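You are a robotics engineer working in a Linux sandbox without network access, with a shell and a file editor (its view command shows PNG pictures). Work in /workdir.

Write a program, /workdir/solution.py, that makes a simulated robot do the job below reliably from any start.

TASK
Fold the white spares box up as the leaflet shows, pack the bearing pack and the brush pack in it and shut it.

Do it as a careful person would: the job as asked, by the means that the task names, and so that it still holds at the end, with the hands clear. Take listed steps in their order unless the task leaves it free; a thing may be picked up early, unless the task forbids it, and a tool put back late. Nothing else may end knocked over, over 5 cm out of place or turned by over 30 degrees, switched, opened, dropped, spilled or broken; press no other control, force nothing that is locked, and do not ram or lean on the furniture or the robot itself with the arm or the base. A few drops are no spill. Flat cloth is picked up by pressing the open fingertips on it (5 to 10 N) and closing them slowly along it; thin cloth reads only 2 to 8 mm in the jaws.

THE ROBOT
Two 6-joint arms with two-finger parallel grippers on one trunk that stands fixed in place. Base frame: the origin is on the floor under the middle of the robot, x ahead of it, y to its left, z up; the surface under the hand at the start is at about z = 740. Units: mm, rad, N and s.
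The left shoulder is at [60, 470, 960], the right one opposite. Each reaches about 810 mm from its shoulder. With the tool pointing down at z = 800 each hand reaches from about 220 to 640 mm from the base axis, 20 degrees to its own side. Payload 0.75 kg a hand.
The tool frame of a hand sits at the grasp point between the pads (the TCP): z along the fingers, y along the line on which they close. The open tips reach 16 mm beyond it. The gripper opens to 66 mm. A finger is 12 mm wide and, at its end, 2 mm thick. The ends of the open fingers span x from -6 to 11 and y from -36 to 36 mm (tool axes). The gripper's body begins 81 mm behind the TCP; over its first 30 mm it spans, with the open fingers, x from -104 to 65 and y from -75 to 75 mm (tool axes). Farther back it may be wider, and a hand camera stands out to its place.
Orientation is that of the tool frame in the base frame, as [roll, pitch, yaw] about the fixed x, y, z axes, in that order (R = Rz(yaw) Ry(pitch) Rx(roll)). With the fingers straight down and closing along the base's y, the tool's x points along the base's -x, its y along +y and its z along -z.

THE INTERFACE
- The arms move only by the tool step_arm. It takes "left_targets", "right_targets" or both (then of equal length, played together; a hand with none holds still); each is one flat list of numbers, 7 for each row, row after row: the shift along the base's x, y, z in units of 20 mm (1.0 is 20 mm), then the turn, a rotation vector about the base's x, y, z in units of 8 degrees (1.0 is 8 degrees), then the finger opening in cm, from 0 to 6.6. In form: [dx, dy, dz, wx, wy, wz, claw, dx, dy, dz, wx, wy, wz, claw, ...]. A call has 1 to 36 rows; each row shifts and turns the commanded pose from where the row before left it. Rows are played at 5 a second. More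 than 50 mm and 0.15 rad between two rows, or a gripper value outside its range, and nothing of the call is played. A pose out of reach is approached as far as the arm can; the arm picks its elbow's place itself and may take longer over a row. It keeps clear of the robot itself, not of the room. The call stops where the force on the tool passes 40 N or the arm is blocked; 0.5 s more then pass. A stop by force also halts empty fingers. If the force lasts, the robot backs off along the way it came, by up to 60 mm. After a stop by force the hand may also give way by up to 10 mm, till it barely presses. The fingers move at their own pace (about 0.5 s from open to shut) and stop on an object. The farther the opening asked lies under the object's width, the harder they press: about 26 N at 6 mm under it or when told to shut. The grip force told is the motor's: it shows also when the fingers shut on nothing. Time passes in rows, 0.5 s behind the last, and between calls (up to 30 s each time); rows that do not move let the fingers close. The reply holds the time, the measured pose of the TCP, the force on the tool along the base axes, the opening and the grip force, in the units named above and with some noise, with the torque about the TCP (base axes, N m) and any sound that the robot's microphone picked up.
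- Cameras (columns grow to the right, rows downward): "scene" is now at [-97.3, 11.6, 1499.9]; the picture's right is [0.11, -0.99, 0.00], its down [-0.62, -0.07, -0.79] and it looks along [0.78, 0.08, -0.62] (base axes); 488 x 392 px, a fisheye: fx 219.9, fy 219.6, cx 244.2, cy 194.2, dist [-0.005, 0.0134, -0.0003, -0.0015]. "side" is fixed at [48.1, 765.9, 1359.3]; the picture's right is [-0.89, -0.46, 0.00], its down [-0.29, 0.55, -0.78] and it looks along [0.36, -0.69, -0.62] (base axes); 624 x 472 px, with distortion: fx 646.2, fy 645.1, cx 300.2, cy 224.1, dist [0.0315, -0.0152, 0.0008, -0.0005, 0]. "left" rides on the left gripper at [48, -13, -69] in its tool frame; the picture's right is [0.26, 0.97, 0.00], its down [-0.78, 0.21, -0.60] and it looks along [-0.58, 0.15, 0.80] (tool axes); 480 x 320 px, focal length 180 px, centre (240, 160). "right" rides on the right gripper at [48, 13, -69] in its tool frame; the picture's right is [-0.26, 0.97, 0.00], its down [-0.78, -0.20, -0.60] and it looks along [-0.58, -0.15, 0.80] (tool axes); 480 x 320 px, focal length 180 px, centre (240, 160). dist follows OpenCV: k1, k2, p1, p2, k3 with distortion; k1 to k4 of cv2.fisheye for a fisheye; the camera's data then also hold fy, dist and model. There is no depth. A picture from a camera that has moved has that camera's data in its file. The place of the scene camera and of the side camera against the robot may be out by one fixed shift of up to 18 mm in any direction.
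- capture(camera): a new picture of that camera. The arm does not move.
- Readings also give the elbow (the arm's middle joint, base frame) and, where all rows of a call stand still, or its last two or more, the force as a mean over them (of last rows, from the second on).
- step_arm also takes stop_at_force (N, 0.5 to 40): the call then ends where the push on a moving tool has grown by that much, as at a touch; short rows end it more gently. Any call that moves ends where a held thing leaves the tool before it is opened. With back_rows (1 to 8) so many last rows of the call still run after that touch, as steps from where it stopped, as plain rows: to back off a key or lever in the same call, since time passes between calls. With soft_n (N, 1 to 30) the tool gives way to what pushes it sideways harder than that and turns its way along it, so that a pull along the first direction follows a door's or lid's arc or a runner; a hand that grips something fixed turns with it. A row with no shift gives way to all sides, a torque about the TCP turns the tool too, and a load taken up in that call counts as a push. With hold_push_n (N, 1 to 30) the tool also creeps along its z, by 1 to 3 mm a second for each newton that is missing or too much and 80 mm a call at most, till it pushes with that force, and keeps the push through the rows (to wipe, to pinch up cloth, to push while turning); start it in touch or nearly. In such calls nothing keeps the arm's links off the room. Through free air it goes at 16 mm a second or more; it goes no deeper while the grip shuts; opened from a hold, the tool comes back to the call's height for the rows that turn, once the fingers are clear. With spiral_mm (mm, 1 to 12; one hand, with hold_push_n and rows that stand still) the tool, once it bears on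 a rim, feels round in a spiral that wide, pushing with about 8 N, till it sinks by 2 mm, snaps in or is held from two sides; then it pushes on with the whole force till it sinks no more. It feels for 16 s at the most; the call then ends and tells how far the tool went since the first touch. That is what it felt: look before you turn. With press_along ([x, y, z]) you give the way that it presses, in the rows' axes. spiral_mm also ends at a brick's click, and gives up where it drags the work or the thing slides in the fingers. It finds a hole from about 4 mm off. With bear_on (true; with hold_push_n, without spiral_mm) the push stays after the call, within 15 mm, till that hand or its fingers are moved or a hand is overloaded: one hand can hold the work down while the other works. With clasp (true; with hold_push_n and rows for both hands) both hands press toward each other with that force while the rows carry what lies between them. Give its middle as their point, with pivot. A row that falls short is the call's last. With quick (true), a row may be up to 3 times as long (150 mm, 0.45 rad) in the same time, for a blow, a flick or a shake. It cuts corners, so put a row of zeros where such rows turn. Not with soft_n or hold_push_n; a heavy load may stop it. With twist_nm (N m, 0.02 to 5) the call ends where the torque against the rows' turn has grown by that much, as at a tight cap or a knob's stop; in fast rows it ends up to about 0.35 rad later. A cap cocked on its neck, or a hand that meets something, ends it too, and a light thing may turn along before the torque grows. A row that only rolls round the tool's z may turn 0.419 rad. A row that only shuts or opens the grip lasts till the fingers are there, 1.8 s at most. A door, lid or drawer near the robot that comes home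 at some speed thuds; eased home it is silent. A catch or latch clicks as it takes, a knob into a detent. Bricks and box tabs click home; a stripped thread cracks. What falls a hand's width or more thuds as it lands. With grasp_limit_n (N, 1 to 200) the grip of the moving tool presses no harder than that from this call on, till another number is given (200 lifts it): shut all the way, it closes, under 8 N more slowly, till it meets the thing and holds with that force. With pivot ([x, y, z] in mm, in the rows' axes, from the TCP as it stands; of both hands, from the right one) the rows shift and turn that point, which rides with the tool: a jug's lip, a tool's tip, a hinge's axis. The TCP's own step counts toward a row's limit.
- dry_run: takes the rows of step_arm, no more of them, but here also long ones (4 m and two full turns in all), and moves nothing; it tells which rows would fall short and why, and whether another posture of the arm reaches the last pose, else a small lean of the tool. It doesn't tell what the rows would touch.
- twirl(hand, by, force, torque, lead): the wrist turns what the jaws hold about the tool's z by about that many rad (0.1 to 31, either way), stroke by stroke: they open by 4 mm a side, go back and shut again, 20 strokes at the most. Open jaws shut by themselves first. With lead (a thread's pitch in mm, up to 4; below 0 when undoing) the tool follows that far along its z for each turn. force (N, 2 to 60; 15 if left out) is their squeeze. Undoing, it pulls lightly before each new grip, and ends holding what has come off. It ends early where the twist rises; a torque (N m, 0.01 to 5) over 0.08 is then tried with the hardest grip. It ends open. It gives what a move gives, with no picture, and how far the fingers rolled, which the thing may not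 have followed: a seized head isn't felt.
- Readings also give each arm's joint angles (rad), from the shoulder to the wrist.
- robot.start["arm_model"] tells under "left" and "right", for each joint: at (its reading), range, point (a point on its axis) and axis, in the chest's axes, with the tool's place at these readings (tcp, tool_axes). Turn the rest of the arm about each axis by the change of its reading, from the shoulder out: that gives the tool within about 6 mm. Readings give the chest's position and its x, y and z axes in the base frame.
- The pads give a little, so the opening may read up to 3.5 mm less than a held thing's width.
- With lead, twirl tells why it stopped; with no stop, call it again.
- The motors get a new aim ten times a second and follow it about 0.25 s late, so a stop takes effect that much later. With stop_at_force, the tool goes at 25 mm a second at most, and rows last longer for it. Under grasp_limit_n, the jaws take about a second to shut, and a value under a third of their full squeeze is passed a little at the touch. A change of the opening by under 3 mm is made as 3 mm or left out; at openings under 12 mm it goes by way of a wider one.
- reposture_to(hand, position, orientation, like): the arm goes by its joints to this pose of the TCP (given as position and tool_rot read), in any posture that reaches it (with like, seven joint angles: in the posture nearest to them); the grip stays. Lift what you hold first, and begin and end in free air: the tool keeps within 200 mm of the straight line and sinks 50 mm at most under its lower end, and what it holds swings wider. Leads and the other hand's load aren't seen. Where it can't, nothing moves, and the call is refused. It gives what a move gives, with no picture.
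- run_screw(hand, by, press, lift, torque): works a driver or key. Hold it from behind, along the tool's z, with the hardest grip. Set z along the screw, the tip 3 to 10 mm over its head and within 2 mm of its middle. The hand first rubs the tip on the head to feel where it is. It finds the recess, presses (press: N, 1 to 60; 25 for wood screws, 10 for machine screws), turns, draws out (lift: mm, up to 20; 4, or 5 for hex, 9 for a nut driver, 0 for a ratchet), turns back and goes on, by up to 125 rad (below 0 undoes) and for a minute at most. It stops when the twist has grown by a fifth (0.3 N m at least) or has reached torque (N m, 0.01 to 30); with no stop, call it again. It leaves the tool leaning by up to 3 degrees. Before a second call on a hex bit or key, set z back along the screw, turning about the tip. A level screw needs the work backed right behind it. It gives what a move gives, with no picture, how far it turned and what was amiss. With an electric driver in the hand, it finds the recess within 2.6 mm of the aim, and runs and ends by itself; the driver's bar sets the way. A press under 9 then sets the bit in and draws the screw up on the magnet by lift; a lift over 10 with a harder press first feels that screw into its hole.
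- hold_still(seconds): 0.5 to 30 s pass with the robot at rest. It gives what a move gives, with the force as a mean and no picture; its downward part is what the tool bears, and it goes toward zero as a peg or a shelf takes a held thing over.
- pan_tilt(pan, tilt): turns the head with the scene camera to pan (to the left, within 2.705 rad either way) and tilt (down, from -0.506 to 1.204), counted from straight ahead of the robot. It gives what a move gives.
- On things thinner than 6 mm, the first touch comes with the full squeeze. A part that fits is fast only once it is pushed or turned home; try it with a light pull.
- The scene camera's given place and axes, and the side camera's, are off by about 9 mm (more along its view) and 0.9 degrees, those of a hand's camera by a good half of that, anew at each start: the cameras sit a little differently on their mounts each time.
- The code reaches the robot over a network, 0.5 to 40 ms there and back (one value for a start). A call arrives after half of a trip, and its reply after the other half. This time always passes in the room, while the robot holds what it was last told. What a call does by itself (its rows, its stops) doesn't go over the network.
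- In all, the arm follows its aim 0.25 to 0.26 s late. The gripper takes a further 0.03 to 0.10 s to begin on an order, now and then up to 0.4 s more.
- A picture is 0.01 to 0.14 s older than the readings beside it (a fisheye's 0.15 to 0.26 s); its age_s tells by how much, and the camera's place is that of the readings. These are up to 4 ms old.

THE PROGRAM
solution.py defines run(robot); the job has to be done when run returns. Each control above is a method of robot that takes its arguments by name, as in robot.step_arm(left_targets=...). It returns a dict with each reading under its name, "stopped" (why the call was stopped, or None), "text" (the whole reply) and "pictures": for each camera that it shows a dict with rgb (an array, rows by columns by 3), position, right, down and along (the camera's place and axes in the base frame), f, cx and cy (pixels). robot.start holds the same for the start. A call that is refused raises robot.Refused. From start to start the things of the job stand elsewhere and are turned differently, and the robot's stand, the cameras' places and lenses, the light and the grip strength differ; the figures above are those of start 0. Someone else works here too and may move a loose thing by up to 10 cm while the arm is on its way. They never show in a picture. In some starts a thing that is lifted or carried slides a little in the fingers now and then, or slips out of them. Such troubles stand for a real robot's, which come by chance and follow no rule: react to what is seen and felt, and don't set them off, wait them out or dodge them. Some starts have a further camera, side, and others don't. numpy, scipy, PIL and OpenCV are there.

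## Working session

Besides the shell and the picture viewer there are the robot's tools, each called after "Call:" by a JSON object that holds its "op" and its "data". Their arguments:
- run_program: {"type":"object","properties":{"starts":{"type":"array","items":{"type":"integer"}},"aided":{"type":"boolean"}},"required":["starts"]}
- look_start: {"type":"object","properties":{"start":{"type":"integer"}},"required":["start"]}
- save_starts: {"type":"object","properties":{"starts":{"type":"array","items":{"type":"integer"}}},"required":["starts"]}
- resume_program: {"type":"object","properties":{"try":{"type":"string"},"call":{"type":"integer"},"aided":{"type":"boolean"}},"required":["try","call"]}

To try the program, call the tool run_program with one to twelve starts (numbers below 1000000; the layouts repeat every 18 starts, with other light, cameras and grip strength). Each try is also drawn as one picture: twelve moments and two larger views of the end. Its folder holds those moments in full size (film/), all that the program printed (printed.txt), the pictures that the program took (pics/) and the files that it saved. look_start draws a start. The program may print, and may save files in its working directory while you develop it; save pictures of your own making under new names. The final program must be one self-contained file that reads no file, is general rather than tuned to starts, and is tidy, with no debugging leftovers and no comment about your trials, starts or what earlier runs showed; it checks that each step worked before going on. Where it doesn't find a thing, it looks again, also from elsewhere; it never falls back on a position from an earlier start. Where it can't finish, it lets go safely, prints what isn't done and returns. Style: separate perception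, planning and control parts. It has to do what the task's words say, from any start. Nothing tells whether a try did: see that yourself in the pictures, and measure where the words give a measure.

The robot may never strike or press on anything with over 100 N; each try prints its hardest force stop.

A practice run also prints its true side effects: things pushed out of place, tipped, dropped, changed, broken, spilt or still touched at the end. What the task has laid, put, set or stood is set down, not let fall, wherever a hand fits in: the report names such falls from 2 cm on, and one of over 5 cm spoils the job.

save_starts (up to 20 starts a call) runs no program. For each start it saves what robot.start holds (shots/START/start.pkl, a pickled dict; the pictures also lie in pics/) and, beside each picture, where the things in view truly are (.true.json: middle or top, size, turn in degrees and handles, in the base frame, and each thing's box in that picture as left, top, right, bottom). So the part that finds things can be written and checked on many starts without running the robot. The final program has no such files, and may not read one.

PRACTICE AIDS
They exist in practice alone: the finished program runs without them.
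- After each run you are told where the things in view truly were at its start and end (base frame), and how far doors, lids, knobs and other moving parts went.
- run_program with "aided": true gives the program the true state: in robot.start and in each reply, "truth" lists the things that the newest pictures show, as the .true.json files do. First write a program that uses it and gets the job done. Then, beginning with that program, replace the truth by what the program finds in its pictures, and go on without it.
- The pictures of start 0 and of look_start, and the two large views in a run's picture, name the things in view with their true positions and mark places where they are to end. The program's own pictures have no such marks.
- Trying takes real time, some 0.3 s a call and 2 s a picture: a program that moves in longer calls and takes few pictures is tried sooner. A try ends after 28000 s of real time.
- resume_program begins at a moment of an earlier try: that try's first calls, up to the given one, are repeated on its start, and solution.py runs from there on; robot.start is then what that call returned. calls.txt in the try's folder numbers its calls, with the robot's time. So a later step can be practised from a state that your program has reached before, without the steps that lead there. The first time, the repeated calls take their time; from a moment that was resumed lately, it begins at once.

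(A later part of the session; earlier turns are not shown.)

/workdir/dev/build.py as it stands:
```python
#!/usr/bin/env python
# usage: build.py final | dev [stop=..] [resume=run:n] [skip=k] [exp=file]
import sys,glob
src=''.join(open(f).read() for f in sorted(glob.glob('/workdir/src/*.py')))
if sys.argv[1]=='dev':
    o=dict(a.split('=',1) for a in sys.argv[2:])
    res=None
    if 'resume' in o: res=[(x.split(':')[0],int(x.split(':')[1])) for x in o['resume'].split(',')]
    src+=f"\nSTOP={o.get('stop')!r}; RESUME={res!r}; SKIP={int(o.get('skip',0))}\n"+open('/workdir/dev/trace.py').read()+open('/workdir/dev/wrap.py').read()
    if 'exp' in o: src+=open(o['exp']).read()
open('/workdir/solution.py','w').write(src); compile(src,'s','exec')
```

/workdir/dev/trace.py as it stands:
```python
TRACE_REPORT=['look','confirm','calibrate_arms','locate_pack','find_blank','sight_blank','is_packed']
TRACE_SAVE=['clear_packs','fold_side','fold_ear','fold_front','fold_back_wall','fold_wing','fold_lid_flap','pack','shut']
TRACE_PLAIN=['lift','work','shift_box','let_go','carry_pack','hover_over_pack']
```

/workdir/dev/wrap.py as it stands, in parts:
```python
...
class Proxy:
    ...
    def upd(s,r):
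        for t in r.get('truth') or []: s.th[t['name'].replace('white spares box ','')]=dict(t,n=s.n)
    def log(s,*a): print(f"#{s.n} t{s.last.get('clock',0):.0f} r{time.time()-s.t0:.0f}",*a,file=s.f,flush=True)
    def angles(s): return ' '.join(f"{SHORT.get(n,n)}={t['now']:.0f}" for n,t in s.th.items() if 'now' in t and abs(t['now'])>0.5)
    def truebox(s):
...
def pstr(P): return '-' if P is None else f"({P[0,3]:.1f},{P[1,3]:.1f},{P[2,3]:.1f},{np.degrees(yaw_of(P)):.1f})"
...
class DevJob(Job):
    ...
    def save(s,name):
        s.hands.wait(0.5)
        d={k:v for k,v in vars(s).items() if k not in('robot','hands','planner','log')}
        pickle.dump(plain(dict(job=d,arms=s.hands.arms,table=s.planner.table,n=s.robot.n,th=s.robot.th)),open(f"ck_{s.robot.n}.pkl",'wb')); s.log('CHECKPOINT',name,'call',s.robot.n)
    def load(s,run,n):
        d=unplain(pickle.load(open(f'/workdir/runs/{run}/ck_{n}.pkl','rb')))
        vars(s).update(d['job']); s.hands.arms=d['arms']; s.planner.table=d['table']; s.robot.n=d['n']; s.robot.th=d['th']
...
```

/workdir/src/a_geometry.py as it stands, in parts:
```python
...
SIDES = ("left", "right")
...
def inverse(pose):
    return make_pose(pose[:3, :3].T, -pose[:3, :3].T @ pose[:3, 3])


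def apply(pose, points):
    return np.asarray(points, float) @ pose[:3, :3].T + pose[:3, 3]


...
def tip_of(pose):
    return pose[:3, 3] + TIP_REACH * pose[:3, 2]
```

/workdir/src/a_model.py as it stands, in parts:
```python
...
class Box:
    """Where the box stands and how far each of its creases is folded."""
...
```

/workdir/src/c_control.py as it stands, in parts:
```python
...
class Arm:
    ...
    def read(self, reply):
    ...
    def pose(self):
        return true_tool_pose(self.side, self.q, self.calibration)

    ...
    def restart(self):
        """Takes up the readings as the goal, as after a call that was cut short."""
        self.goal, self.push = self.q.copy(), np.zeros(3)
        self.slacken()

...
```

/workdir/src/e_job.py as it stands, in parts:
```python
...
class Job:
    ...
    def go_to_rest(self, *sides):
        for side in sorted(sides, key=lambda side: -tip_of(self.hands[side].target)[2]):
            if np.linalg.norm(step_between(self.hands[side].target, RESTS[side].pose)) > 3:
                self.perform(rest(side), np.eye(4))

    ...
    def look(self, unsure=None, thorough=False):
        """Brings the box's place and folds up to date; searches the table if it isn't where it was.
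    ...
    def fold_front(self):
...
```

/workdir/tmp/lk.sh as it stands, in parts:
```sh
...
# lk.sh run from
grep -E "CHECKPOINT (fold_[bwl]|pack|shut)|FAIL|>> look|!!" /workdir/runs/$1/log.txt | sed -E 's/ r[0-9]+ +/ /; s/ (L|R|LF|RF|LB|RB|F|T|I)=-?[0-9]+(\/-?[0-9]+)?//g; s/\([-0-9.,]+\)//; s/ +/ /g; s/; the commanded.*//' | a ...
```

```bash
cd /workdir && python - <<'E'
from PIL import Image
fs=['386_right','417_right','422_left','457_right','462_left','500_right','535_right','606_right','608_right']
W=Image.new('RGB',(480*3,320*3))
for i,f in enumerate(fs): W.paste(Image.open(f'runs/074_start218/pics/{f}.png'),((i%3)*480,(i//3)*320))
W.save('tmp/m218.png')
E
for r in 073_start204 073_start213; do echo == $r; awk '/CHECKPOINT fold_front/{p=1} /CHECKPOINT fold_back/{p=0} p' runs/$r/log.txt | grep -v " fit " | sed -E 's/ r[0-9]+ +/ /; s/ (L|R|LB|RB)=-?[0-9]+(\/-?[0-9]+)?//g' | grep -E "TOUCH +r|FAIL|>> look|!!" | cut -c1-170 | head -34; done
```

```text
== 073_start204
#294 t530 TOUCH  r tip[ 49.3 -55.1  80.6] lag[ 7.3  1.2 16.1] F[-5. -7. 10.] w65.2 | RF=89 F=86 I=27 T=1 LF=89 
#296 t537 TOUCH  r tip[  41.8 -101.2   66.3] lag[-0.2  1.1  1.8] F[ 5.  5. -2.] w65.8 | RF=89 F=47 I=27 T=1 LF=89 
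#300 t549 TOUCH  r tip[ 43.5 -67.1  65.5] lag[1.5 0.  1. ] F[-3. -4.  2.] w55.4 | RF=91 F=90 I=46 T=10 LF=90 
#301 t551 TOUCH  r tip[ 44.7 -64.2  45.7] lag[ 2.7 -1.3 -0.9] F[-5. -6.  4.] w49.2 | RF=91 F=90 I=92 T=14 LF=90 
#302 t553 TOUCH  r tip[ 45.5 -67.5  33.7] lag[3.5 0.9 1.9] F[-4. -3. 14.] w37.0 | RF=90 F=90 I=117 T=20 LF=90 
#303 t555 !! stopped in row 6 (right hand): the held thing left the tool; the commanded pose is now the measured one
#303 t555 TOUCH  r tip[ 43.1 -68.7  27.2] lag[0. 0. 0.] F[6. 8. 2.] w29.8 | RF=90 F=90 I=116 T=32 LF=90 STOPPED
#304 t557 TOUCH  r tip[ 40.  -75.4  23. ] lag[-2.  -2.8 -3.1] F[3. 4. 4.] w30.8 | RF=90 F=90 I=122 T=33 LF=90 
#305 t558 TOUCH  r tip[ 36.1 -75.9  21.3] lag[-5.9  1.1 -6.7] F[ 5. 12. -2.] w25.9 | B=1 RF=90 F=90 I=125 T=33 LF=90 
#306 t559 TOUCH  r tip[ 35.9 -77.2  21.5] lag[-6.1 -0.2 -6.5] F[ 4.  9. -3.] w19.6 | B=1 RF=90 F=90 I=125 T=38 LF=90 
#307 t562 TOUCH  r tip[ 37.5 -78.3  22.2] lag[-4.5 -0.1 -3.8] F[4. 8. 0.] w15.0 | B=1 RF=90 F=90 I=124 T=46 LF=90 
#308 t564 TOUCH  r tip[ 38.6 -78.2  23.4] lag[-3.4 -0.  -2.6] F[ 3.  7. -3.] w12.4 | B=1 RF=90 F=90 I=123 T=51 LF=90 
#314 t575 TOUCH  r tip[ 42.9 -81.   26.7] lag[ 0.9 -2.8  0.7] F[-1. -1. -3.] w8.2 | B=-1 RF=90 F=90 I=120 T=59 LF=90 
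#319 t582 TOUCH  r tip[ 46.9 -83.8  27.5] lag[ 4.9 -5.6  1.5] F[ 3. -2. -5.] w8.5 | B=-1 RF=90 F=90 I=118 T=61 LF=90 
#320 t584 TOUCH  r tip[ 47.  -83.9  27.6] lag[ 5.  -5.7  1.6] F[ 2. -1. -6.] w8.5 | B=-1 RF=90 F=90 I=118 T=62 LF=90 
#321 t586 TOUCH  r tip[ 47.1 -84.4  27.4] lag[ 5.1 -6.2  1.4] F[-2. -4.  0.] w12.4 | RF=90 F=90 I=107 T=69 LF=90 
#324 t591 TOUCH  r tip[ 46.7 -83.4  27.9] lag[ 4.7 -5.2  1.9] F[3. 4. 3.] w8.7 | RF=90 F=90 I=115 T=65 LF=90 
#329 t599 TOUCH  r tip[ 47.9 -84.3  27.8] lag[ 5.9 -6.1  1.8] F[3. 2. 0.] w8.5 | RF=90 F=90 I=115 T=65 LF=90 
#330 t600 TOUCH  r tip[ 47.9 -84.3  27.8] lag[ 5.9 -6.1  1.8] F[2. 3. 1.] w8.5 | RF=90 F=90 I=115 T=65 LF=90 
#331 t602 TOUCH  r tip[ 47.5 -83.6  28. ] lag[ 5.5 -5.4  2. ] F[-2. -1.  1.] w12.9 | RF=90 F=90 I=112 T=62 LF=90 
#333 t605 !! stopped in row 1 (right hand): the held thing left the tool; the commanded pose is now the measured one
#335 t608 TOUCH  r tip[ 44.3 -79.4  28.3] lag[ 2.3 -1.2  2.3] F[4. 2. 3.] w8.2 | RF=90 F=90 I=119 T=60 LF=90 
#340 t616 TOUCH  r tip[ 45.9 -81.4  27.8] lag[ 3.9 -3.2  1.8] F[4. 2. 0.] w8.7 | B=-2 RF=90 F=90 I=113 T=67 LF=90 
#341 t617 TOUCH  r tip[ 46.  -81.3  27.7] lag[ 4.  -3.1  1.7] F[ 4. -0.  0.] w8.7 | B=-2 RF=90 F=90 I=112 T=68 LF=90 
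#342 t619 TOUCH  r tip[ 43.4 -80.3  28.7] lag[ 1.4 -2.1  2.7] F[-5. -5.  0.] w12.8 | B=-2 RF=90 F=90 D=-1 I=107 T=70 LF=90 
#345 t624 TOUCH  r tip[ 43.8 -80.1  29. ] lag[ 1.8 -1.9  3. ] F[1. 1. 0.] w29.7 | B=-2 RF=90 F=90 D=-1 I=107 T=70 LF=90 
#352 t637 TOUCH  r tip[ 43.6 -79.2  29.5] lag[ 1.6 -1.   3.5] F[0. 0. 0.] w65.8 | RF=89 F=85 I=86 T=47 LF=89 
#359 t662 >> look  cpu28.0 (400.5,21.9,740.7,-3.2) err [ 5.1 -0.5  0.7 -0. ] F=55/52 T=0/40 I=111/73 LF=88/88 RF=88/87
#367 t717 >> look  cpu19.1 (401.0,24.8,740.7,-3.3) err [ 5.6  2.4  0.7 -0.2] F=56/52 T=0/40 I=111/73 LF=88/88 RF=88/87
#376 t744 TOUCH  r tip[ 44.2 -65.7  51.8] lag[ 2.2 -0.8  0.4] F[-6. -9.  1.] w48.4 | RF=89 F=83 I=69 T=38 LF=89 
#377 t745 TOUCH  r tip[ 42.6 -64.3  44.5] lag[ 0.6 -1.4 -2.1] F[ 6.  4. -0.] w48.6 | RF=89 F=83 I=72 T=39 LF=89 
#378 t746 TOUCH  r tip[ 39.6 -76.3  15.1] lag[ -2.4  -7.9 -16.6] F[-5. -6.  2.] w37.8 | RF=90 F=89 I=104 T=54 LF=90 
#379 t749 TOUCH  r tip[ 38.4 -74.9  13.8] lag[ -3.6  -2.3 -12.3] F[-5. -6.  1.] w29.1 | RF=90 F=89 I=107 T=55 LF=90 
#380 t750 TOUCH  r tip[ 34.8 -78.5  13.9] lag[ -7.2  -1.5 -14.1] F[ 7. 10. -7.] w26.6 | B=1 RF=90 F=89 I=110 T=57 LF=90 
== 073_start213
#331 t607 >> look  cpu0.2 (399.2,8.8,741.4,-0.2) err [-1.4 -0.6  1.4  0.2] I=25/25 LF=88/88 RF=88/89
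#344 t628 TOUCH  r tip[ 44.9 -58.5  67.4] lag[ 2.9 -2.2  2.9] F[-3. -6.  3.] w66.0 | I=26 T=1 F=82 RF=89 LF=89 
#346 t636 TOUCH  r tip[  40.4 -101.3   64.2] lag[-1.6  1.1 -0.3] F[ 4.  5. -2.] w66.0 | I=26 T=1 F=45 RF=88 LF=88 
#350 t648 TOUCH  r tip[ 42.6 -66.1  67.4] lag[0.6 1.  2.9] F[-2. -2. -1.] w55.8 | I=45 T=10 F=90 RF=91 LF=90 
#351 t650 TOUCH  r tip[ 43.5 -62.5  48.2] lag[1.5 0.4 1.6] F[-4. -5.  4.] w50.0 | I=89 T=14 F=90 RF=91 LF=90 
#352 t651 TOUCH  r tip[ 43.9 -67.   37.3] lag[1.9 1.4 5.6] F[-2. -1. 15.] w37.4 | I=115 T=18 F=90 RF=90 LF=90 
#353 t653 !! stopped in row 9 (right hand): the held thing left the tool; the commanded pose is now the measured one
#353 t653 TOUCH  r tip[ 42.3 -68.2  28.7] lag[0. 0. 0.] F[1. 2. 4.] w29.6 | I=114 T=33 F=89 RF=90 LF=90 STOPPED
#354 t656 TOUCH  r tip[ 36.6 -76.6  11.3] lag[ -5.4  -4.  -14.8] F[1. 2. 5.] w29.2 | I=122 T=44 F=90 RF=90 LF=90 
#355 t657 TOUCH  r tip[ 33.6 -77.7  11.8] lag[ -8.4  -0.7 -16.2] F[ 5. 11. -5.] w27.2 | I=123 T=44 F=90 RF=90 LF=90 B=1 
#356 t657 TOUCH  r tip[ 33.3 -76.4  16.3] lag[ -8.7   0.6 -11.7] F[ 0.  7. -6.] w18.7 | I=124 T=44 F=90 RF=90 LF=90 B=1 LW=1 
#357 t661 TOUCH  r tip[ 35.4 -78.6  17.2] lag[-6.6 -0.4 -8.8] F[ 3.  7. -0.] w9.9 | I=122 T=56 F=90 RF=90 LF=90 B=1 LW=1 
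#358 t663 TOUCH  r tip[ 35.5 -78.8  17.6] lag[-6.5 -0.6 -8.4] F[ 3.  7. -0.] w9.2 | I=120 T=59 F=90 RF=90 LF=90 B=1 LW=1 
#364 t673 TOUCH  r tip[ 40.  -80.9  22. ] lag[-2.  -2.7 -4. ] F[ 3.  4. -3.] w8.2 | I=120 T=59 F=90 RF=90 LF=90 LW=1 
#369 t681 TOUCH  r tip[ 42.8 -83.4  22.4] lag[ 0.8 -5.2 -3.6] F[ 4.  2. -7.] w8.5 | I=118 T=62 F=90 RF=90 LF=90 LW=1 
#370 t682 TOUCH  r tip[ 42.9 -83.5  22.5] lag[ 0.9 -5.3 -3.5] F[ 3.  1. -7.] w8.5 | I=118 T=62 F=90 RF=90 LF=90 LW=1 
#371 t684 TOUCH  r tip[ 42.1 -82.2  22.8] lag[ 0.1 -4.  -3.2] F[ 3.  3. -2.] w12.2 | I=108 T=69 F=90 RF=90 LF=90 LW=1 
#374 t689 TOUCH  r tip[ 41.4 -80.8  25. ] lag[-0.6 -2.6 -1. ] F[-1. -2.  0.] w8.5 | I=115 T=65 F=90 RF=90 LF=90 LW=1 
#379 t697 TOUCH  r tip[ 42.7 -81.6  25.9] lag[ 0.7 -3.4 -0.1] F[ 1. -0. -7.] w8.5 | I=112 T=68 F=90 RF=90 LF=90 B=-2 LW=1 
#380 t699 TOUCH  r tip[ 42.8 -81.6  26. ] lag[ 0.8 -3.4  0. ] F[-0. -1. -6.] w8.5 | I=111 T=69 F=90 RF=90 LF=90 B=-1 LW=1 
#381 t700 TOUCH  r tip[ 42.6 -80.3  25.9] lag[ 0.6 -2.1 -0.1] F[ 4.  6. -1.] w12.6 | I=107 T=70 F=90 RF=90 LF=90 LW=1 
#384 t706 TOUCH  r tip[ 42.3 -80.   26.8] lag[ 0.3 -1.8  0.8] F[2. 2. 1.] w8.5 | I=117 T=63 F=90 RF=90 LF=90 LW=1 
#389 t714 TOUCH  r tip[ 44.5 -82.5  26.7] lag[ 2.5 -4.3  0.7] F[ 4.  1. -0.] w8.5 | I=112 T=68 F=90 RF=90 LF=90 B=-1 LW=1 
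#390 t716 TOUCH  r tip[ 44.6 -82.7  26.7] lag[ 2.6 -4.5  0.7] F[3. 0. 0.] w8.5 | I=111 T=69 F=90 RF=90 LF=90 B=-1 LW=1 
#391 t717 TOUCH  r tip[ 42.7 -80.8  26.9] lag[ 0.7 -2.6  0.9] F[ 1.  1. -1.] w12.6 | I=109 T=70 F=90 RF=90 LF=90 B=-1 LW=1 
#394 t722 TOUCH  r tip[ 43.  -80.9  27.5] lag[ 1.  -2.7  1.5] F[ 4.  3. -1.] w29.9 | I=108 T=70 F=90 RF=90 LF=90 B=-1 LW=1 
#401 t735 TOUCH  r tip[ 42.7 -79.2  30. ] lag[ 0.7 -1.   4. ] F[-0.  0. -0.] w66.0 | I=86 T=46 F=85 RF=89 LF=89 LW=1 
#408 t762 >> look  cpu29.1 (406.2,1.3,741.4,-2.7) err [-1.8 -0.5  1.4  0.1] F=54/52 T=0/40 I=109/72 LF=88/88 RF=88/88
#416 t816 >> look  cpu19.8 (405.8,-0.1,741.4,-2.6) err [-2.2 -1.9  1.4  0.2] F=54/52 T=0/40 I=110/72 LF=88/88 RF=89/88
#425 t843 TOUCH  r tip[ 42.  -67.6  52.2] lag[-0.  -2.6  0.8] F[-5. -6.  2.] w45.6 | I=68 T=38 F=85 RF=89 LF=89 LW=1 
#426 t844 TOUCH  r tip[ 40.7 -66.5  44.9] lag[-1.3 -3.6 -1.6] F[5. 4. 1.] w49.0 | I=73 T=38 F=84 RF=90 LF=89 LW=1 
#427 t846 TOUCH  r tip[ 39.9 -75.5  18.6] lag[ -2.1  -7.1 -13.2] F[-4. -4.  3.] w37.7 | I=102 T=51 F=89 RF=90 LF=90 LW=1 
#428 t848 TOUCH  r tip[ 37.8 -75.6  15.5] lag[ -4.2  -3.1 -10.6] F[-5. -5.  2.] w29.6 | I=106 T=54 F=89 RF=90 LF=90 LW=1 
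#429 t849 TOUCH  r tip[ 34.7 -79.7  15.4] lag[ -7.3  -2.7 -12.6] F[ 6.  9. -5.] w26.9 | I=110 T=57 F=89 RF=90 LF=90 B=1 LW=1 
```

View /workdir/tmp/m218.png

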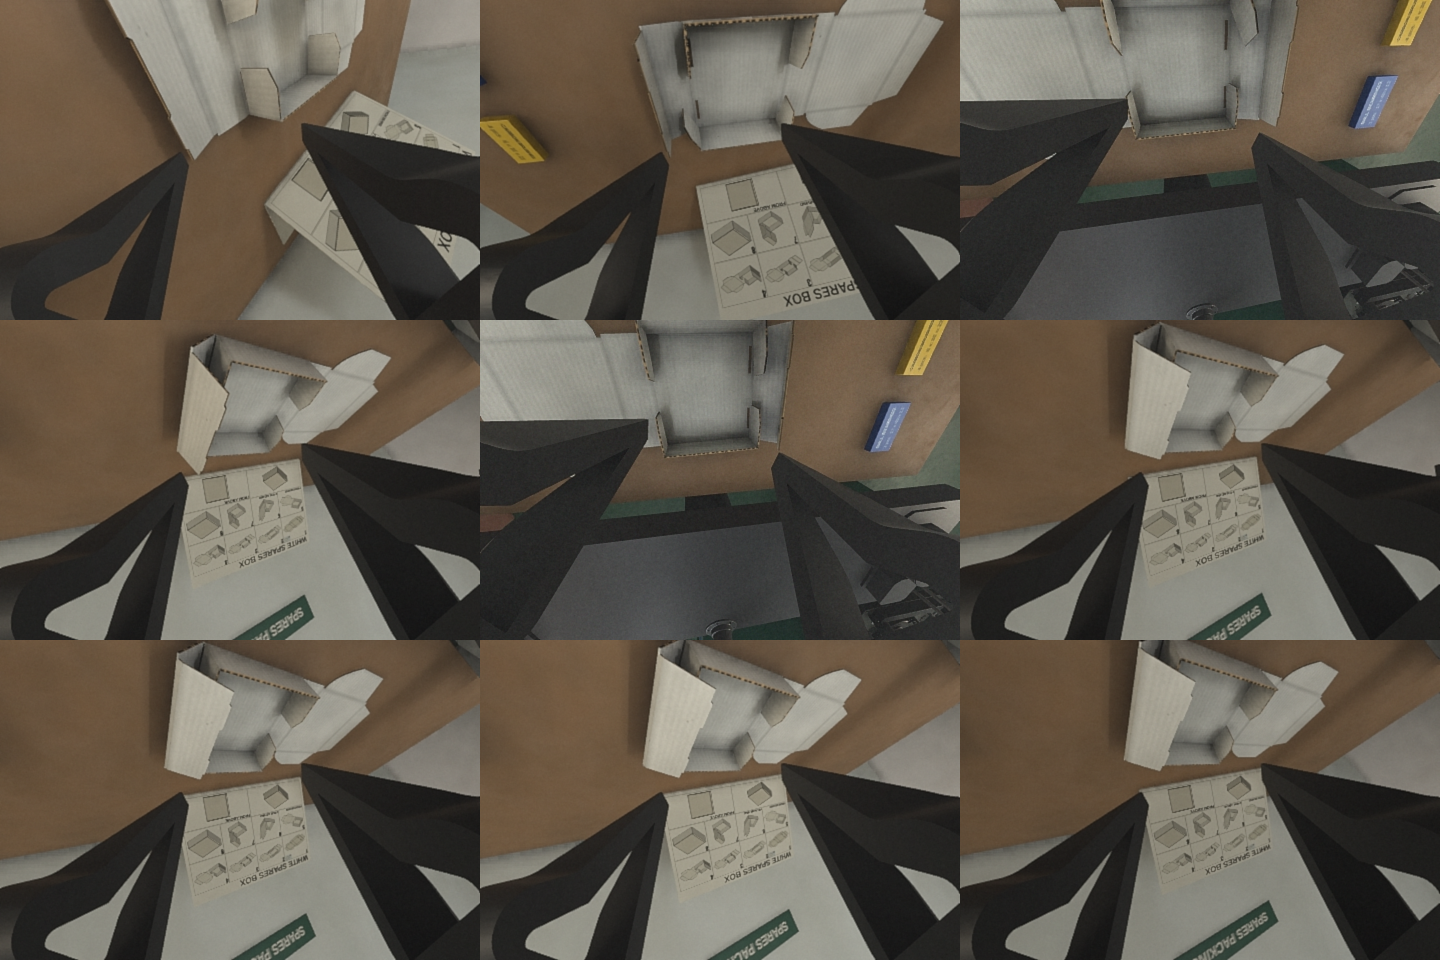

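```bash
cd /workdir && python dev/build.py dev stop=fold_back_wall && cat dev/explib.py | head -60 && sed -n 1,200p src/a_model.py | grep -n "class Panel" -A48
```

```text
import numpy as np, pickle, time
from scipy.spatial.transform import Rotation as Rot, Slerp
np.set_printoptions(suppress=True,precision=1,linewidth=200)
H=('left','right')
def rot(r): return Rot.from_euler('xyz', r).as_matrix()
def RA(ax,d): return Rot.from_rotvec(np.array(ax,float)/np.linalg.norm(ax)*np.radians(d)).as_matrix()
def unit(v): v=np.array(v,float); return v/np.linalg.norm(v)
def frame(z,y):
    z=unit(z); y=np.array(y,float); y=unit(y-z*(y@z)); return np.column_stack([np.cross(y,z),y,z])
DOWN=np.diag([-1.,1,-1])
SHORT={'left side':'L','right side':'R','left front ear':'LF','right front ear':'RF','left back ear':'LB','right back ear':'RB','front wall':'F','wall top':'T','inner wall':'I','back wall':'B','lid':'D','left lid wing':'LW','right lid wing':'RW'}
class Exp:
    def __init__(s,robot):
        s.r=robot; s.last=robot.start; s.f=open('log.txt','w')
        s.p={h:np.array(robot.start[h+'_position'],float) for h in H}
        s.R={h:rot(robot.start[h+'_tool_rot']) for h in H}
        s.g={h:robot.start[h+'_width']/10 if robot.start[h+'_width']<65 else 6.6 for h in H}
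        s.g={h:min(6.6,max(0,v)) for h,v in s.g.items()}
        s.th={}; s.T=np.eye(4); s.upd(robot.start); s.setT(); s.pics=[]
    def log(s,*a): print(*a,file=s.f,flush=True)
    def upd(s,r):
        for t in r.get('truth') or []: s.th[t['name'].replace('white spares box ','')]=t
    def setT(s):
        if 'white spares box' not in s.th: return
        b=s.th['white spares box']; a=np.radians(b['yaw'])
        s.T=np.eye(4); s.T[:3,:3]=Rot.from_euler('z',a).as_matrix(); s.T[:3,3]=[b['centre'][0],b['centre'][1],740]
    def W(s,p): return s.T[:3,:3]@np.array(p,float)+s.T[:3,3]
    def WR(s,R): return s.T[:3,:3]@R
    def B(s,p): return (np.array(p,float)-s.T[:3,3])@s.T[:3,:3]
    def state(s):
        b=s.th.get('white spares box',{})
        return f"box {b.get('centre')} yaw {b.get('yaw')} tilt {b.get('tilt')} | "+' '.join(f"{SHORT.get(n,n)}={t['now']:.0f}" for n,t in s.th.items() if 'now' in t and abs(t['now'])>0.5)
    def rows(s,h,way,step,astep):
        out=[]
        for w in way:
            p=np.array(w[0],float); R=w[1]; g=w[2] if len(w)>2 and w[2] is not None else s.g[h]
            d=p-s.p[h]; r=Rot.from_matrix(R@s.R[h].T).as_rotvec()
            n=int(max(1,np.ceil(np.linalg.norm(d)/step),np.ceil(np.linalg.norm(r)/astep)))
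            out+=[list(d/n/20)+list(r/n/np.radians(8))+[g]]*n
            s.p[h]=p; s.R[h]=R; s.g[h]=g
        return out
    def go(s,tag='',left=None,right=None,step=30,astep=0.12,box=True,still=0,**k):
        rows={}
        for h,way in (('left',left),('right',right)):
            if way is None: continue
            if isinstance(way,tuple): way=[way]
            if box: way=[(s.W(w[0]),s.WR(w[1]))+tuple(w[2:]) for w in way]
            rows[h]=s.rows(h,way,step,astep)
        n=max(len(v) for v in rows.values())+still
        for h in rows: rows[h]+=[[0]*6+[s.g[h]]]*(n-len(rows[h]))
        for i in range(0,n,36):
            s.last=r=s.r.step_arm(**{h+'_targets':[float(x) for row in v[i:i+36] for x in row] for h,v in rows.items()},**k)
            s.upd(r)
            if r['stopped'] or 'out of reach' in r['text']:
                for h in rows: s.p[h]=np.array(r[h+'_position'],float); s.R[h]=rot(r[h+'_tool_rot'])
                break
        s.rep(tag,rows)
        return r
    def tip(s,h): return s.B(np.array(s.last[h+'_position'])+rot(s.last[h+'_tool_rot'])[:,2]*16)
    def rep(s,tag,hs=H):
15:class Panel:
16-    """One panel of the blank: its outline when flat, and the crease that joins it to its parent."""
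17-
18-    def __init__(self, parent, hinge, outward, outline, flip=(1, 1)):
19-        self.parent = parent
20-        self.hinge = np.r_[np.multiply(hinge, flip), BOARD / 2]
21-        self.outward = np.r_[np.multiply(outward, flip), 0.0]
22-        self.axis = np.cross(self.outward, Z)
23-        self.outline = np.multiply(outline, flip, dtype=float)[::flip[0] * flip[1]]
24-        self.depth = ((self.outline - self.hinge[:2]) @ self.outward[:2]).max()
25-        self.sides = np.roll(self.outline, -1, 0) - self.outline
26-        self.normals = np.c_[self.sides[:, 1], -self.sides[:, 0]] / np.linalg.norm(self.sides, axis=1)[:, None]
27-        self.limits = (self.outline * self.normals).sum(1)
28-
29-    def outside(self, points):
30-        """How far points of the flat blank lie outside the panel; negative inside."""
31-        return (points[..., :2] @ self.normals.T - self.limits).max(-1)
32-
33-
34-def blank_panels():
35-    """All panels, parents first. Outlines are convex and run counter-clockwise."""
36-    panels = {"floor": Panel(None, (0, 0), (1, 0), mirrored([(81.5, -81.6), (81.5, 81.6)]))}
37-    for name, hinge, outward, parent, half in (
38-            ("front wall", -81.6, -1, "floor", [(83, -136.7), (83, -81.6)]),
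39-            ("wall top", -136.7, -1, "front wall", [(79.5, -143.4), (79.5, -136.7)]),
40-            ("inner wall", -143.4, -1, "wall top", [(76.5, -198), (79.5, -143.4)]),
41-            ("back wall", 81.6, 1, "floor", [(82, 81.6), (82, 136.5)]),
42-            ("lid", 136.5, 1, "back wall", [(77, 136.5), (77, 290)]),
43-            ("lid flap", 290, 1, "lid", [(73.5, 290), (61.5, 338)])):
44-        panels[name] = Panel(parent, (0, hinge), (0, outward), mirrored(half))
45-    for side, x in (("left", -1), ("right", 1)):
46-        panels[f"{side} side"] = Panel(
47-            "floor", (81.5, 0), (1, 0), [(81.5, -79.5), (137.5, -79.5), (137.5, 79.5), (81.5, 79.5)], (x, 1))
48-        panels[f"{side} lid wing"] = Panel(
49-            "lid", (77, 214), (1, 0),
50-            [(77, 143), (90, 149), (100, 158), (112, 175), (124.5, 196), (124.5, 266), (77, 285)], (x, 1))
51-        panels[f"{side} tab"] = Panel(
52-            "inner wall", (44, -198), (0, -1), [(29, -201.5), (60, -201.5), (62, -198), (27, -198)], (x, 1))
53-        for end, y in (("front", -1), ("back", 1)):
54-            panels[f"{side} {end} ear"] = Panel(
55-                f"{side} side", (110, 78.3), (0, 1),
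56-                [(85, 78.3), (135.5, 78.3), (135.5, 119), (125.5, 139), (85, 139)], (x, y))
57-    return panels
58-
59-
60-PANELS = blank_panels()
61-
62-
63-def lineage(name):
```

Call:
{"op": "run_program", "data": {"starts": [218], "aided": true}}

```text
start 218: the program ran to its end; ended at 702 s after 383 calls; force stops 0; side effects: none; picture: runs/075_start218/film.png
truly, at the start (base frame, mm): white spares box middle [396.0, 147.0, 741.0], turned 33.0 degrees; bearing pack middle [292.0, -163.0, 748.0], turned -12.0 degrees; white spares box inside top [395.0, 148.0, 743.0], turned 33.0 degrees; brush pack middle [473.0, -205.0, 748.0], turned 43.0 degrees; white spares box left side middle [304.0, 88.0, 741.0], turned to -0.0 degrees (shut 90.0, open 0.0); white spares box left back ear middle [246.0, 178.0, 741.0], turned to 0.0 degrees (shut 90.0, open 0.0); white spares box back wall middle [336.0, 239.0, 741.0], turned to -0.0 degrees (shut 90.0, open 0.0); white spares box left front ear middle [363.0, -3.0, 741.0], turned to -0.0 degrees (shut 90.0, open 0.0); white spares box front wall middle [455.0, 55.0, 741.0], turned to -0.0 degrees (shut 90.0, open 0.0); white spares box left lid wing middle [195.0, 275.0, 741.0], turned to 0.0 degrees (shut 90.0, open 0.0); white spares box lid middle [279.0, 326.0, 741.0], turned to -0.0 degrees (shut 90.0, open 0.0); white spares box right side middle [487.0, 207.0, 741.0], turned to -0.0 degrees (shut 90.0, open 0.0); white spares box right back ear middle [428.0, 297.0, 741.0], turned to 0.0 degrees (shut 90.0, open 0.0); white spares box wall top middle [472.0, 30.0, 741.0], turned to -0.0 degrees (shut 90.0, open 0.0); white spares box inner wall middle [489.0, 4.0, 741.0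], turned to -0.0 degrees (shut 90.0, open 0.0); white spares box right front ear middle [546.0, 116.0, 741.0], turned to -0.0 degrees (shut 90.0, open 0.0)
truly, at the end (base frame, mm): white spares box middle [392.0, 11.0, 741.0], turned 1.0 degrees; bearing pack middle [327.0, -369.0, 748.0], turned 0.0 degrees; white spares box inside top [392.0, 13.0, 743.0], turned 1.0 degrees; brush pack middle [467.0, -369.0, 748.0], turned 0.0 degrees; white spares box wall top middle [394.0, -67.0, 797.0], turned to 89.9 degrees (shut 90.0, open 0.0); white spares box left front ear middle [342.0, -68.0, 769.0], turned to 89.6 degrees (shut 90.0, open 0.0); white spares box left side middle [311.0, 9.0, 769.0], turned to 89.3 degrees (shut 90.0, open 0.0); white spares box inner wall middle [394.0, -63.0, 769.0], turned to 89.3 degrees (shut 90.0, open 0.0); white spares box front wall middle [395.0, -70.0, 769.0], turned to 89.5 degrees (shut 90.0, open 0.0); white spares box right front ear middle [447.0, -66.0, 769.0], turned to 89.6 degrees (shut 90.0, open 0.0); white spares box left back ear middle [338.0, 89.0, 769.0], turned to 88.9 degrees (shut 90.0, open 0.0); white spares box right side middle [474.0, 14.0, 769.0], turned to 89.3 degrees (shut 90.0, open 0.0); white spares box right back ear middle [443.0, 91.0, 769.0], turned to 89.5 degrees (shut 90.0, open 0.0); white spares box lid flap middle [384.0, 324.0, 742.0], turned to 0.1 degrees (shut 90.0, open 0.0); white spares box back wall middle [390.0, 121.0, 741.0], turned to 0.0 degrees (shut 90.0, open 0.0); white spares box left lid wing middle [288.0, 225.0, 742.0], turned to 0.3 degrees (shut 90.0, open 0.0)
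truly, parts that move: white spares box left side turns from 90 (shut) to 0 (open) degrees: -0 at the start, -0 to 142.8 on the way, 89.3 at the end; white spares box left back ear turns from 90 (shut) to 0 (open) degrees: 0 at the start, -18 to 150.4 on the way, 88.9 at the end; white spares box back wall turns from 90 (shut) to 0 (open) degrees: -0 at the start, -2.5 to 1 on the way, 0 at the end; white spares box left front ear turns from 90 (shut) to 0 (open) degrees: -0 at the start, -18.1 to 149.4 on the way, 89.6 at the end; white spares box front wall turns from 90 (shut) to 0 (open) degrees: -0 at the start, -0.1 to 90.5 on the way, 89.5 at the end; white spares box left lid wing turns from 90 (shut) to 0 (open) degrees: 0 at the start, 0 to 0.3 on the way, 0.3 at the end; white spares box lid turns from 90 (shut) to 0 (open) degrees: -0 at the start, -1.3 to 0.3 on the way, -0 at the end; white spares box right side turns from 90 (shut) to 0 (open) degrees: -0 at the start, -0 to 145.2 on the way, 89.3 at the end
```

```bash
cd /workdir && grep CHECKPOINT runs/075_start218/log.txt | tail -3; awk '/CHECKPOINT fold_front/{p=1} p' runs/075_start218/log.txt | grep -v " fit " | sed -E 's/ r[0-9]+ +/ /; s/ (L|R|LB|RB)=-?[0-9]+(\/-?[0-9]+)?//g' | cut -c1-150 | head -32
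cat > tmp/x_state.py <<'E'

def adopt(job,robot_start):
    import glob
    n=max(int(f.split('_')[-1][:-4]) for f in glob.glob('/workdir/runs/075_start218/ck_*.pkl') if int(f.split('_')[-1][:-4])<340)
    job.load('075_start218',n); job.robot.th={}; job.robot.upd(robot_start)
    for a in job.hands.arms.values():
        a.read(robot_start); a.grip=min(a.width,66); a.restart()
def experiment(job):
    r=job.robot; adopt(job,r.start)
    r.capture(camera='scene'); r.capture(camera='right'); r.capture(camera='left')
    tb=r.truebox()
    print(r.angles(), pstr(tb))
    for h in SIDES:
        a=job.hands[h]; print(h,apply(inverse(tb),tip_of(a.pose)),a.width,(tb[:3,:3].T@a.pose[:3,2]).round(2),a.force)
E
python dev/build.py dev exp=tmp/x_state.py
```

```text
#303 t548 r478 CHECKPOINT fold_front  call 303
#304 t550 r478 CHECKPOINT clear_packs  call 304
#383 t702 r628 CHECKPOINT fold_back_wall  call 383
#303 t548 CHECKPOINT fold_front  call 303
#303 t548 -- work 
#304 t550 CHECKPOINT clear_packs  call 304
#305 t555 free  l tip[-97.2 367.4 245.7] lag[0.  0.9 0.4] F[ 5. -1.  1.] w65.6 |  
#306 t555 >> locate_pack bearing pack cpu0.1 -> (322.2,-373.4,740.0,-0.2) (400.2,34.2,738.7,0.5) err [-3.6 -2.  -1.3 -0.3] I=33/29 LF=90/88 RF=90/88
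#307 t555 >> locate_pack brush pack cpu0.0 -> (463.8,-376.6,740.0,-1.6) (400.2,34.2,738.7,0.5) err [-3.6 -2.  -1.3 -0.3] I=33/29 LF=90/88 RF=90/88
#307 t555 -- shift_box 
#308 t558 free  l tip[-83.1   0.6 110.7] lag[0.8 0.6 0.7] F[-4.  6. -0.] w39.8 |  
#309 t558 >> confirm left cpu0.1 (400.5,32.3,738.7,0.2) err [-3.3 -3.9 -1.3 -0.5] I=33/29 LF=90/88 RF=90/88
#310 t560 free  l tip[-84.9   0.2  30. ] lag[-1.   0.2 -0. ] F[ 1. -2.  2.] w39.8 |  
#311 t561 TOUCH  l tip[-81.9  -0.5  29.4] lag[-0.4 -0.5 -0.6] F[-5.  6.  1.] w1.7 | LF=88 T=1 I=29 RF=88 
#312 t562 TOUCH  l tip[-95.9 -23.5  32.1] lag[ 1.  -0.1  1.1] F[-1.  5.  1.] w1.7 | LF=88 T=1 I=29 RF=88 
#313 t563 TOUCH  l tip[-96.2 -25.3  31.8] lag[ 0.7 -1.8  1.8] F[-2.  4.  2.] w34.0 | LF=88 T=1 I=29 RF=88 
#314 t565 free  l tip[-97.7 -23.7 107.6] lag[-0.8 -0.2 -2.4] F[-0.  1. -3.] w34.0 |  
#315 t568 free  l tip[-86.2 389.6 245.2] lag[ 1.1 -1.8 -0. ] F[ 4. -1. -0.] w34.0 |  
#316 t571 free  r tip[-83.8 -72.7 188.8] lag[-0.7 -1.2 -4.4] F[-2. -4. -0.] w66.0 |  
#317 t571 >> look  cpu0.2 (387.7,7.9,738.7,-0.1) err [-2.5 -3.3 -1.3 -0.8] I=32/29 LF=88/88 RF=89/88
#318 t574 free  r tip[ -86.7 -407.   248.9] lag[0.6 1.  3.6] F[4. 2. 1.] w66.0 |  
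#319 t578 free  l tip[-84.5  63.5 107. ] lag[ 1.   0.5 -2.5] F[-3.  3.  1.] w45.9 |  
#320 t578 >> confirm left cpu0.1 (385.8,9.0,738.7,0.5) err [-4.4 -2.2 -1.3 -0.2] I=32/29 LF=88/88 RF=89/88
#321 t580 free  l tip[-86.   39.5  61.2] lag[-0.5 -0.3  1.5] F[-1.  4.  1.] w45.9 |  
#322 t580 free  l tip[-85.   26.5  29.9] lag[0.5 1.5 1.9] F[-3.  4.  2.] w45.9 |  
#323 t582 TOUCH  l tip[-82.8  24.4  29.4] lag[-1.3 -0.6  1.4] F[-4.  2.  2.] w1.7 | LF=88 T=1 I=29 RF=88 
#324 t583 TOUCH  l tip[-82.6  24.2  29.1] lag[-1.1 -0.8  1.1] F[-3.  5. 18.] w1.7 | LF=88 T=1 I=29 RF=88 
#325 t585 free  r tip[  40.2 -189.2  114.4] lag[-1.8  0.4 -1.4] F[-4. -1.  2.] w66.0 |  
#326 t585 >> confirm right cpu0.1 (387.8,8.6,738.7,0.2) err [-0.8 -2.  -1.3 -0.8] I=32/29 LF=88/88 RF=89/88
#327 t586 free  r tip[  39.1 -189.6   53. ] lag[-2.9  0.  -1.9] F[-3. -2.  2.] w66.0 |  
#328 t587 free  r tip[  42.7 -189.3   36.2] lag[0.7 0.3 1.3] F[-4. -2.  2.] w66.0 |  
#329 t588 free  r tip[  43.  -176.7   30.9] lag[ 1.  -0.1  0.1] F[-4. -2.  3.] w66.0 |  
#330 t592 TOUCH  r tip[ 52.6 -56.5  79.8] lag[10.6 -0.2 15.4] F[-4. -8. 12.] w65.6 | LF=89 F=80 T=1 I=30 RF=88 
#332 t600 TOUCH  r tip[  44.1 -102.4   65.1] lag[ 2.1 -0.1  0.6] F[ 4.  4. -3.] w66.0 | LF=88 F=44 T=1 I=30 RF=88 
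#333 t603 free  r tip[  43.1 -147.9  135.9] lag[ 1.1 -0.6  1.5] F[ 5.  3. -1.] w66.0 |  
```

Call:
{"op": "resume_program", "data": {"try": "074_start218", "call": 351, "aided": true}}

```text
start 218: the program ran to its end; ended at 667 s after 3 calls; force stops 0; side effects: spares box roll is still touched; spares box inner is still touched; spares box left side is still touched; picture: runs/076_start218/film.png
truly, at the start (base frame, mm): white spares box middle [396.0, 147.0, 741.0], turned 33.0 degrees; bearing pack middle [292.0, -163.0, 748.0], turned -12.0 degrees; white spares box inside top [395.0, 148.0, 743.0], turned 33.0 degrees; brush pack middle [473.0, -205.0, 748.0], turned 43.0 degrees; white spares box left side middle [304.0, 88.0, 741.0], turned to -0.0 degrees (shut 90.0, open 0.0); white spares box left back ear middle [246.0, 178.0, 741.0], turned to 0.0 degrees (shut 90.0, open 0.0); white spares box back wall middle [336.0, 239.0, 741.0], turned to -0.0 degrees (shut 90.0, open 0.0); white spares box left front ear middle [363.0, -3.0, 741.0], turned to -0.0 degrees (shut 90.0, open 0.0); white spares box front wall middle [455.0, 55.0, 741.0], turned to -0.0 degrees (shut 90.0, open 0.0); white spares box left lid wing middle [195.0, 275.0, 741.0], turned to 0.0 degrees (shut 90.0, open 0.0); white spares box lid middle [279.0, 326.0, 741.0], turned to -0.0 degrees (shut 90.0, open 0.0); white spares box right side middle [487.0, 207.0, 741.0], turned to -0.0 degrees (shut 90.0, open 0.0); white spares box right back ear middle [428.0, 297.0, 741.0], turned to 0.0 degrees (shut 90.0, open 0.0); white spares box wall top middle [472.0, 30.0, 741.0], turned to -0.0 degrees (shut 90.0, open 0.0); white spares box inner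 wall middle [489.0, 4.0, 741.0], turned to -0.0 degrees (shut 90.0, open 0.0); white spares box right front ear middle [546.0, 116.0, 741.0], turned to -0.0 degrees (shut 90.0, open 0.0)
truly, at the end (base frame, mm): white spares box middle [397.0, 14.0, 741.0], turned 5.0 degrees; bearing pack middle [325.0, -371.0, 748.0], turned 0.0 degrees; white spares box inside top [397.0, 16.0, 743.0], turned 5.0 degrees; brush pack middle [464.0, -369.0, 748.0], turned 0.0 degrees; white spares box left side middle [316.0, 8.0, 769.0], turned to 90.2 degrees (shut 90.0, open 0.0); white spares box inner wall middle [403.0, -65.0, 823.0], turned to 21.8 degrees (shut 90.0, open 0.0); white spares box wall top middle [405.0, -81.0, 798.0], turned to 28.7 degrees (shut 90.0, open 0.0); white spares box left back ear middle [339.0, 89.0, 769.0], turned to 88.9 degrees (shut 90.0, open 0.0); white spares box right front ear middle [458.0, -60.0, 771.0], turned to 87.6 degrees (shut 90.0, open 0.0); white spares box front wall middle [404.0, -75.0, 768.0], turned to 74.0 degrees (shut 90.0, open 0.0); white spares box left front ear middle [351.0, -68.0, 769.0], turned to 88.8 degrees (shut 90.0, open 0.0); white spares box right side middle [480.0, 21.0, 769.0], turned to 85.5 degrees (shut 90.0, open 0.0); white spares box back wall middle [388.0, 123.0, 741.0], turned to 0.1 degrees (shut 90.0, open 0.0); white spares box right back ear middle [445.0, 96.0, 771.0], turned to 90.6 degrees (shut 90.0, open 0.0); white spares box left lid wing middle [282.0, 222.0, 742.0], turned to 0.1 degrees (shut 90.0, open 0.0); white spares box lid middle [380.0, 227.0, 742.0], turned to -0.1 degrees (shut 90.0, open 0.0)
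truly, parts that move: white spares box left side turns from 90 (shut) to 0 (open) degrees: -0 at the start, -0 to 145.8 on the way, 90.2 at the end; white spares box left back ear turns from 90 (shut) to 0 (open) degrees: 0 at the start, -26.3 to 150 on the way, 88.9 at the end; white spares box back wall turns from 90 (shut) to 0 (open) degrees: -0 at the start, -1.1 to 1.2 on the way, 0.1 at the end; white spares box left front ear turns from 90 (shut) to 0 (open) degrees: -0 at the start, -26.3 to 150.1 on the way, 88.8 at the end; white spares box front wall turns from 90 (shut) to 0 (open) degrees: -0 at the start, -0.2 to 74.1 on the way, 74 at the end; white spares box left lid wing turns from 90 (shut) to 0 (open) degrees: 0 at the start, 0 to 0.1 on the way, 0.1 at the end; white spares box lid turns from 90 (shut) to 0 (open) degrees: -0 at the start, -0.4 to 0.3 on the way, -0.1 at the end; white spares box right side turns from 90 (shut) to 0 (open) degrees: -0 at the start, -0 to 144.1 on the way, 85.5 at the end
L=90 I=22 T=29 LB=89 RF=88 F=74 LF=89 R=86 RB=91 (397.0,14.4,740.0,4.7)
left [-85.1  22.5  26.4] 2.0 [-0.  -0.4 -0.9] [-0.6  0.3 18.1]
right [ 37.1 -78.3  79.5] 54.4 [ 0.1  0.7 -0.7] [-2.3 -4.6  6.5]
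```

```bash
cd /workdir && cat > tmp/x_front.py <<'E'

def adopt(job,robot_start):
    job.load('075_start218',303); job.robot.th={}; job.robot.upd(robot_start)
    for a in job.hands.arms.values():
        a.read(robot_start); a.grip=min(a.width,66); a.restart()
def experiment(job):
    r=job.robot; adopt(job,r.start)
    job.go_to_rest(*SIDES)
    r.capture(camera='scene')
    tb=r.truebox(); print('begin',r.angles(), pstr(tb))
    tb[2,3]=job.box.pose[2,3]
    job.box=Box(tb,job.box.angles)
    if r.start['clock']>690:
        job.look({"front wall": (0, 92), "inner wall": (8, 112)})
    else:
        job.look({"inner wall": (0, 51)})
    global TRIES
    TRIES=3
    try: job.fold_front()
    except Failure as e: print(e)
    print('end',r.angles())
E
python dev/build.py dev exp=tmp/x_front.py
cat > tmp/fr.sh <<'E'
#!/bin/bash
grep -v " fit " /workdir/runs/$1/log.txt | sed -E 's/ r[0-9]+ +/ /; s/ t[0-9]+ / /; s/ (L|R|LB|RB|LF|RF|B|D|LW|RW|K)=-?[0-9]+(\/-?[0-9]+)?//g; s/ +/ /g' | grep -E "TOUCH r|FAIL|>> look|click|confirm r" | cut -c1-150 | head -${2:-40}
E
```

```text
(no output)
```

Call:
{"op": "resume_program", "data": {"try": "074_start218", "call": 368, "aided": true}}

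```text
start 218: the program ran to its end; ended at 1114 s after 114 calls; force stops 0; side effects: none; picture: runs/077_start218/film.png
truly, at the start (base frame, mm): white spares box middle [396.0, 147.0, 741.0], turned 33.0 degrees; bearing pack middle [292.0, -163.0, 748.0], turned -12.0 degrees; white spares box inside top [395.0, 148.0, 743.0], turned 33.0 degrees; brush pack middle [473.0, -205.0, 748.0], turned 43.0 degrees; white spares box left side middle [304.0, 88.0, 741.0], turned to -0.0 degrees (shut 90.0, open 0.0); white spares box left back ear middle [246.0, 178.0, 741.0], turned to 0.0 degrees (shut 90.0, open 0.0); white spares box back wall middle [336.0, 239.0, 741.0], turned to -0.0 degrees (shut 90.0, open 0.0); white spares box left front ear middle [363.0, -3.0, 741.0], turned to -0.0 degrees (shut 90.0, open 0.0); white spares box front wall middle [455.0, 55.0, 741.0], turned to -0.0 degrees (shut 90.0, open 0.0); white spares box left lid wing middle [195.0, 275.0, 741.0], turned to 0.0 degrees (shut 90.0, open 0.0); white spares box lid middle [279.0, 326.0, 741.0], turned to -0.0 degrees (shut 90.0, open 0.0); white spares box right side middle [487.0, 207.0, 741.0], turned to -0.0 degrees (shut 90.0, open 0.0); white spares box right back ear middle [428.0, 297.0, 741.0], turned to 0.0 degrees (shut 90.0, open 0.0); white spares box wall top middle [472.0, 30.0, 741.0], turned to -0.0 degrees (shut 90.0, open 0.0); white spares box inner wall middle [489.0, 4.0, 741.0], turned to -0.0 degrees (shut 90.0, open 0.0); white spares box right front ear middle [546.0, 116.0, 741.0], turned to -0.0 degrees (shut 90.0, open 0.0)
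truly, at the end (base frame, mm): white spares box middle [398.0, -9.0, 742.0], turned 0.0 degrees; bearing pack middle [325.0, -371.0, 748.0], turned 0.0 degrees; white spares box inside top [398.0, -7.0, 743.0], turned 0.0 degrees; brush pack middle [464.0, -369.0, 748.0], turned 0.0 degrees; white spares box inner wall middle [397.0, -98.0, 803.0], turned to 38.7 degrees (shut 90.0, open 0.0); white spares box left back ear middle [345.0, 71.0, 771.0], turned to 88.5 degrees (shut 90.0, open 0.0); white spares box left side middle [315.0, -8.0, 769.0], turned to 86.9 degrees (shut 90.0, open 0.0); white spares box right back ear middle [453.0, 69.0, 771.0], turned to 90.1 degrees (shut 90.0, open 0.0); white spares box right side middle [482.0, -9.0, 769.0], turned to 85.9 degrees (shut 90.0, open 0.0); white spares box left front ear middle [344.0, -87.0, 771.0], turned to 88.4 degrees (shut 90.0, open 0.0); white spares box wall top middle [397.0, -123.0, 788.0], turned to 62.4 degrees (shut 90.0, open 0.0); white spares box right front ear middle [452.0, -89.0, 771.0], turned to 86.0 degrees (shut 90.0, open 0.0); white spares box back wall middle [399.0, 101.0, 741.0], turned to -0.0 degrees (shut 90.0, open 0.0); white spares box front wall middle [397.0, -108.0, 763.0], turned to 51.5 degrees (shut 90.0, open 0.0); white spares box lid middle [400.0, 205.0, 741.0], turned to 0.0 degrees (shut 90.0, open 0.0); white spares box left lid wing middle [301.0, 209.0, 742.0], turned to 0.4 degrees (shut 90.0, open 0.0)
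truly, parts that move: white spares box left side turns from 90 (shut) to 0 (open) degrees: -0 at the start, -0 to 92 on the way, 86.9 at the end; white spares box left back ear turns from 90 (shut) to 0 (open) degrees: 0 at the start, 0 to 88.9 on the way, 88.5 at the end; white spares box back wall turns from 90 (shut) to 0 (open) degrees: -0 at the start, -0.1 to 1.1 on the way, -0 at the end; white spares box left front ear turns from 90 (shut) to 0 (open) degrees: -0 at the start, -0 to 96.9 on the way, 88.4 at the end; white spares box front wall turns from 90 (shut) to 0 (open) degrees: -0 at the start, -0 to 90.2 on the way, 51.5 at the end; white spares box left lid wing turns from 90 (shut) to 0 (open) degrees: 0 at the start, 0 to 0.4 on the way, 0.4 at the end; white spares box lid turns from 90 (shut) to 0 (open) degrees: -0 at the start, -0.1 to 0.1 on the way, 0 at the end; white spares box right side turns from 90 (shut) to 0 (open) degrees: -0 at the start, -0 to 91.4 on the way, 85.9 at the end
begin T=62 LB=89 F=29 LF=88 RB=90 RF=69 (393.3,10.0,740.0,1.7)
the front wall doesn't lock: the right hand doesn't hold what it should
end I=39 T=62 LB=88 F=52 LF=88 RB=90 RF=86 L=87 R=86
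```

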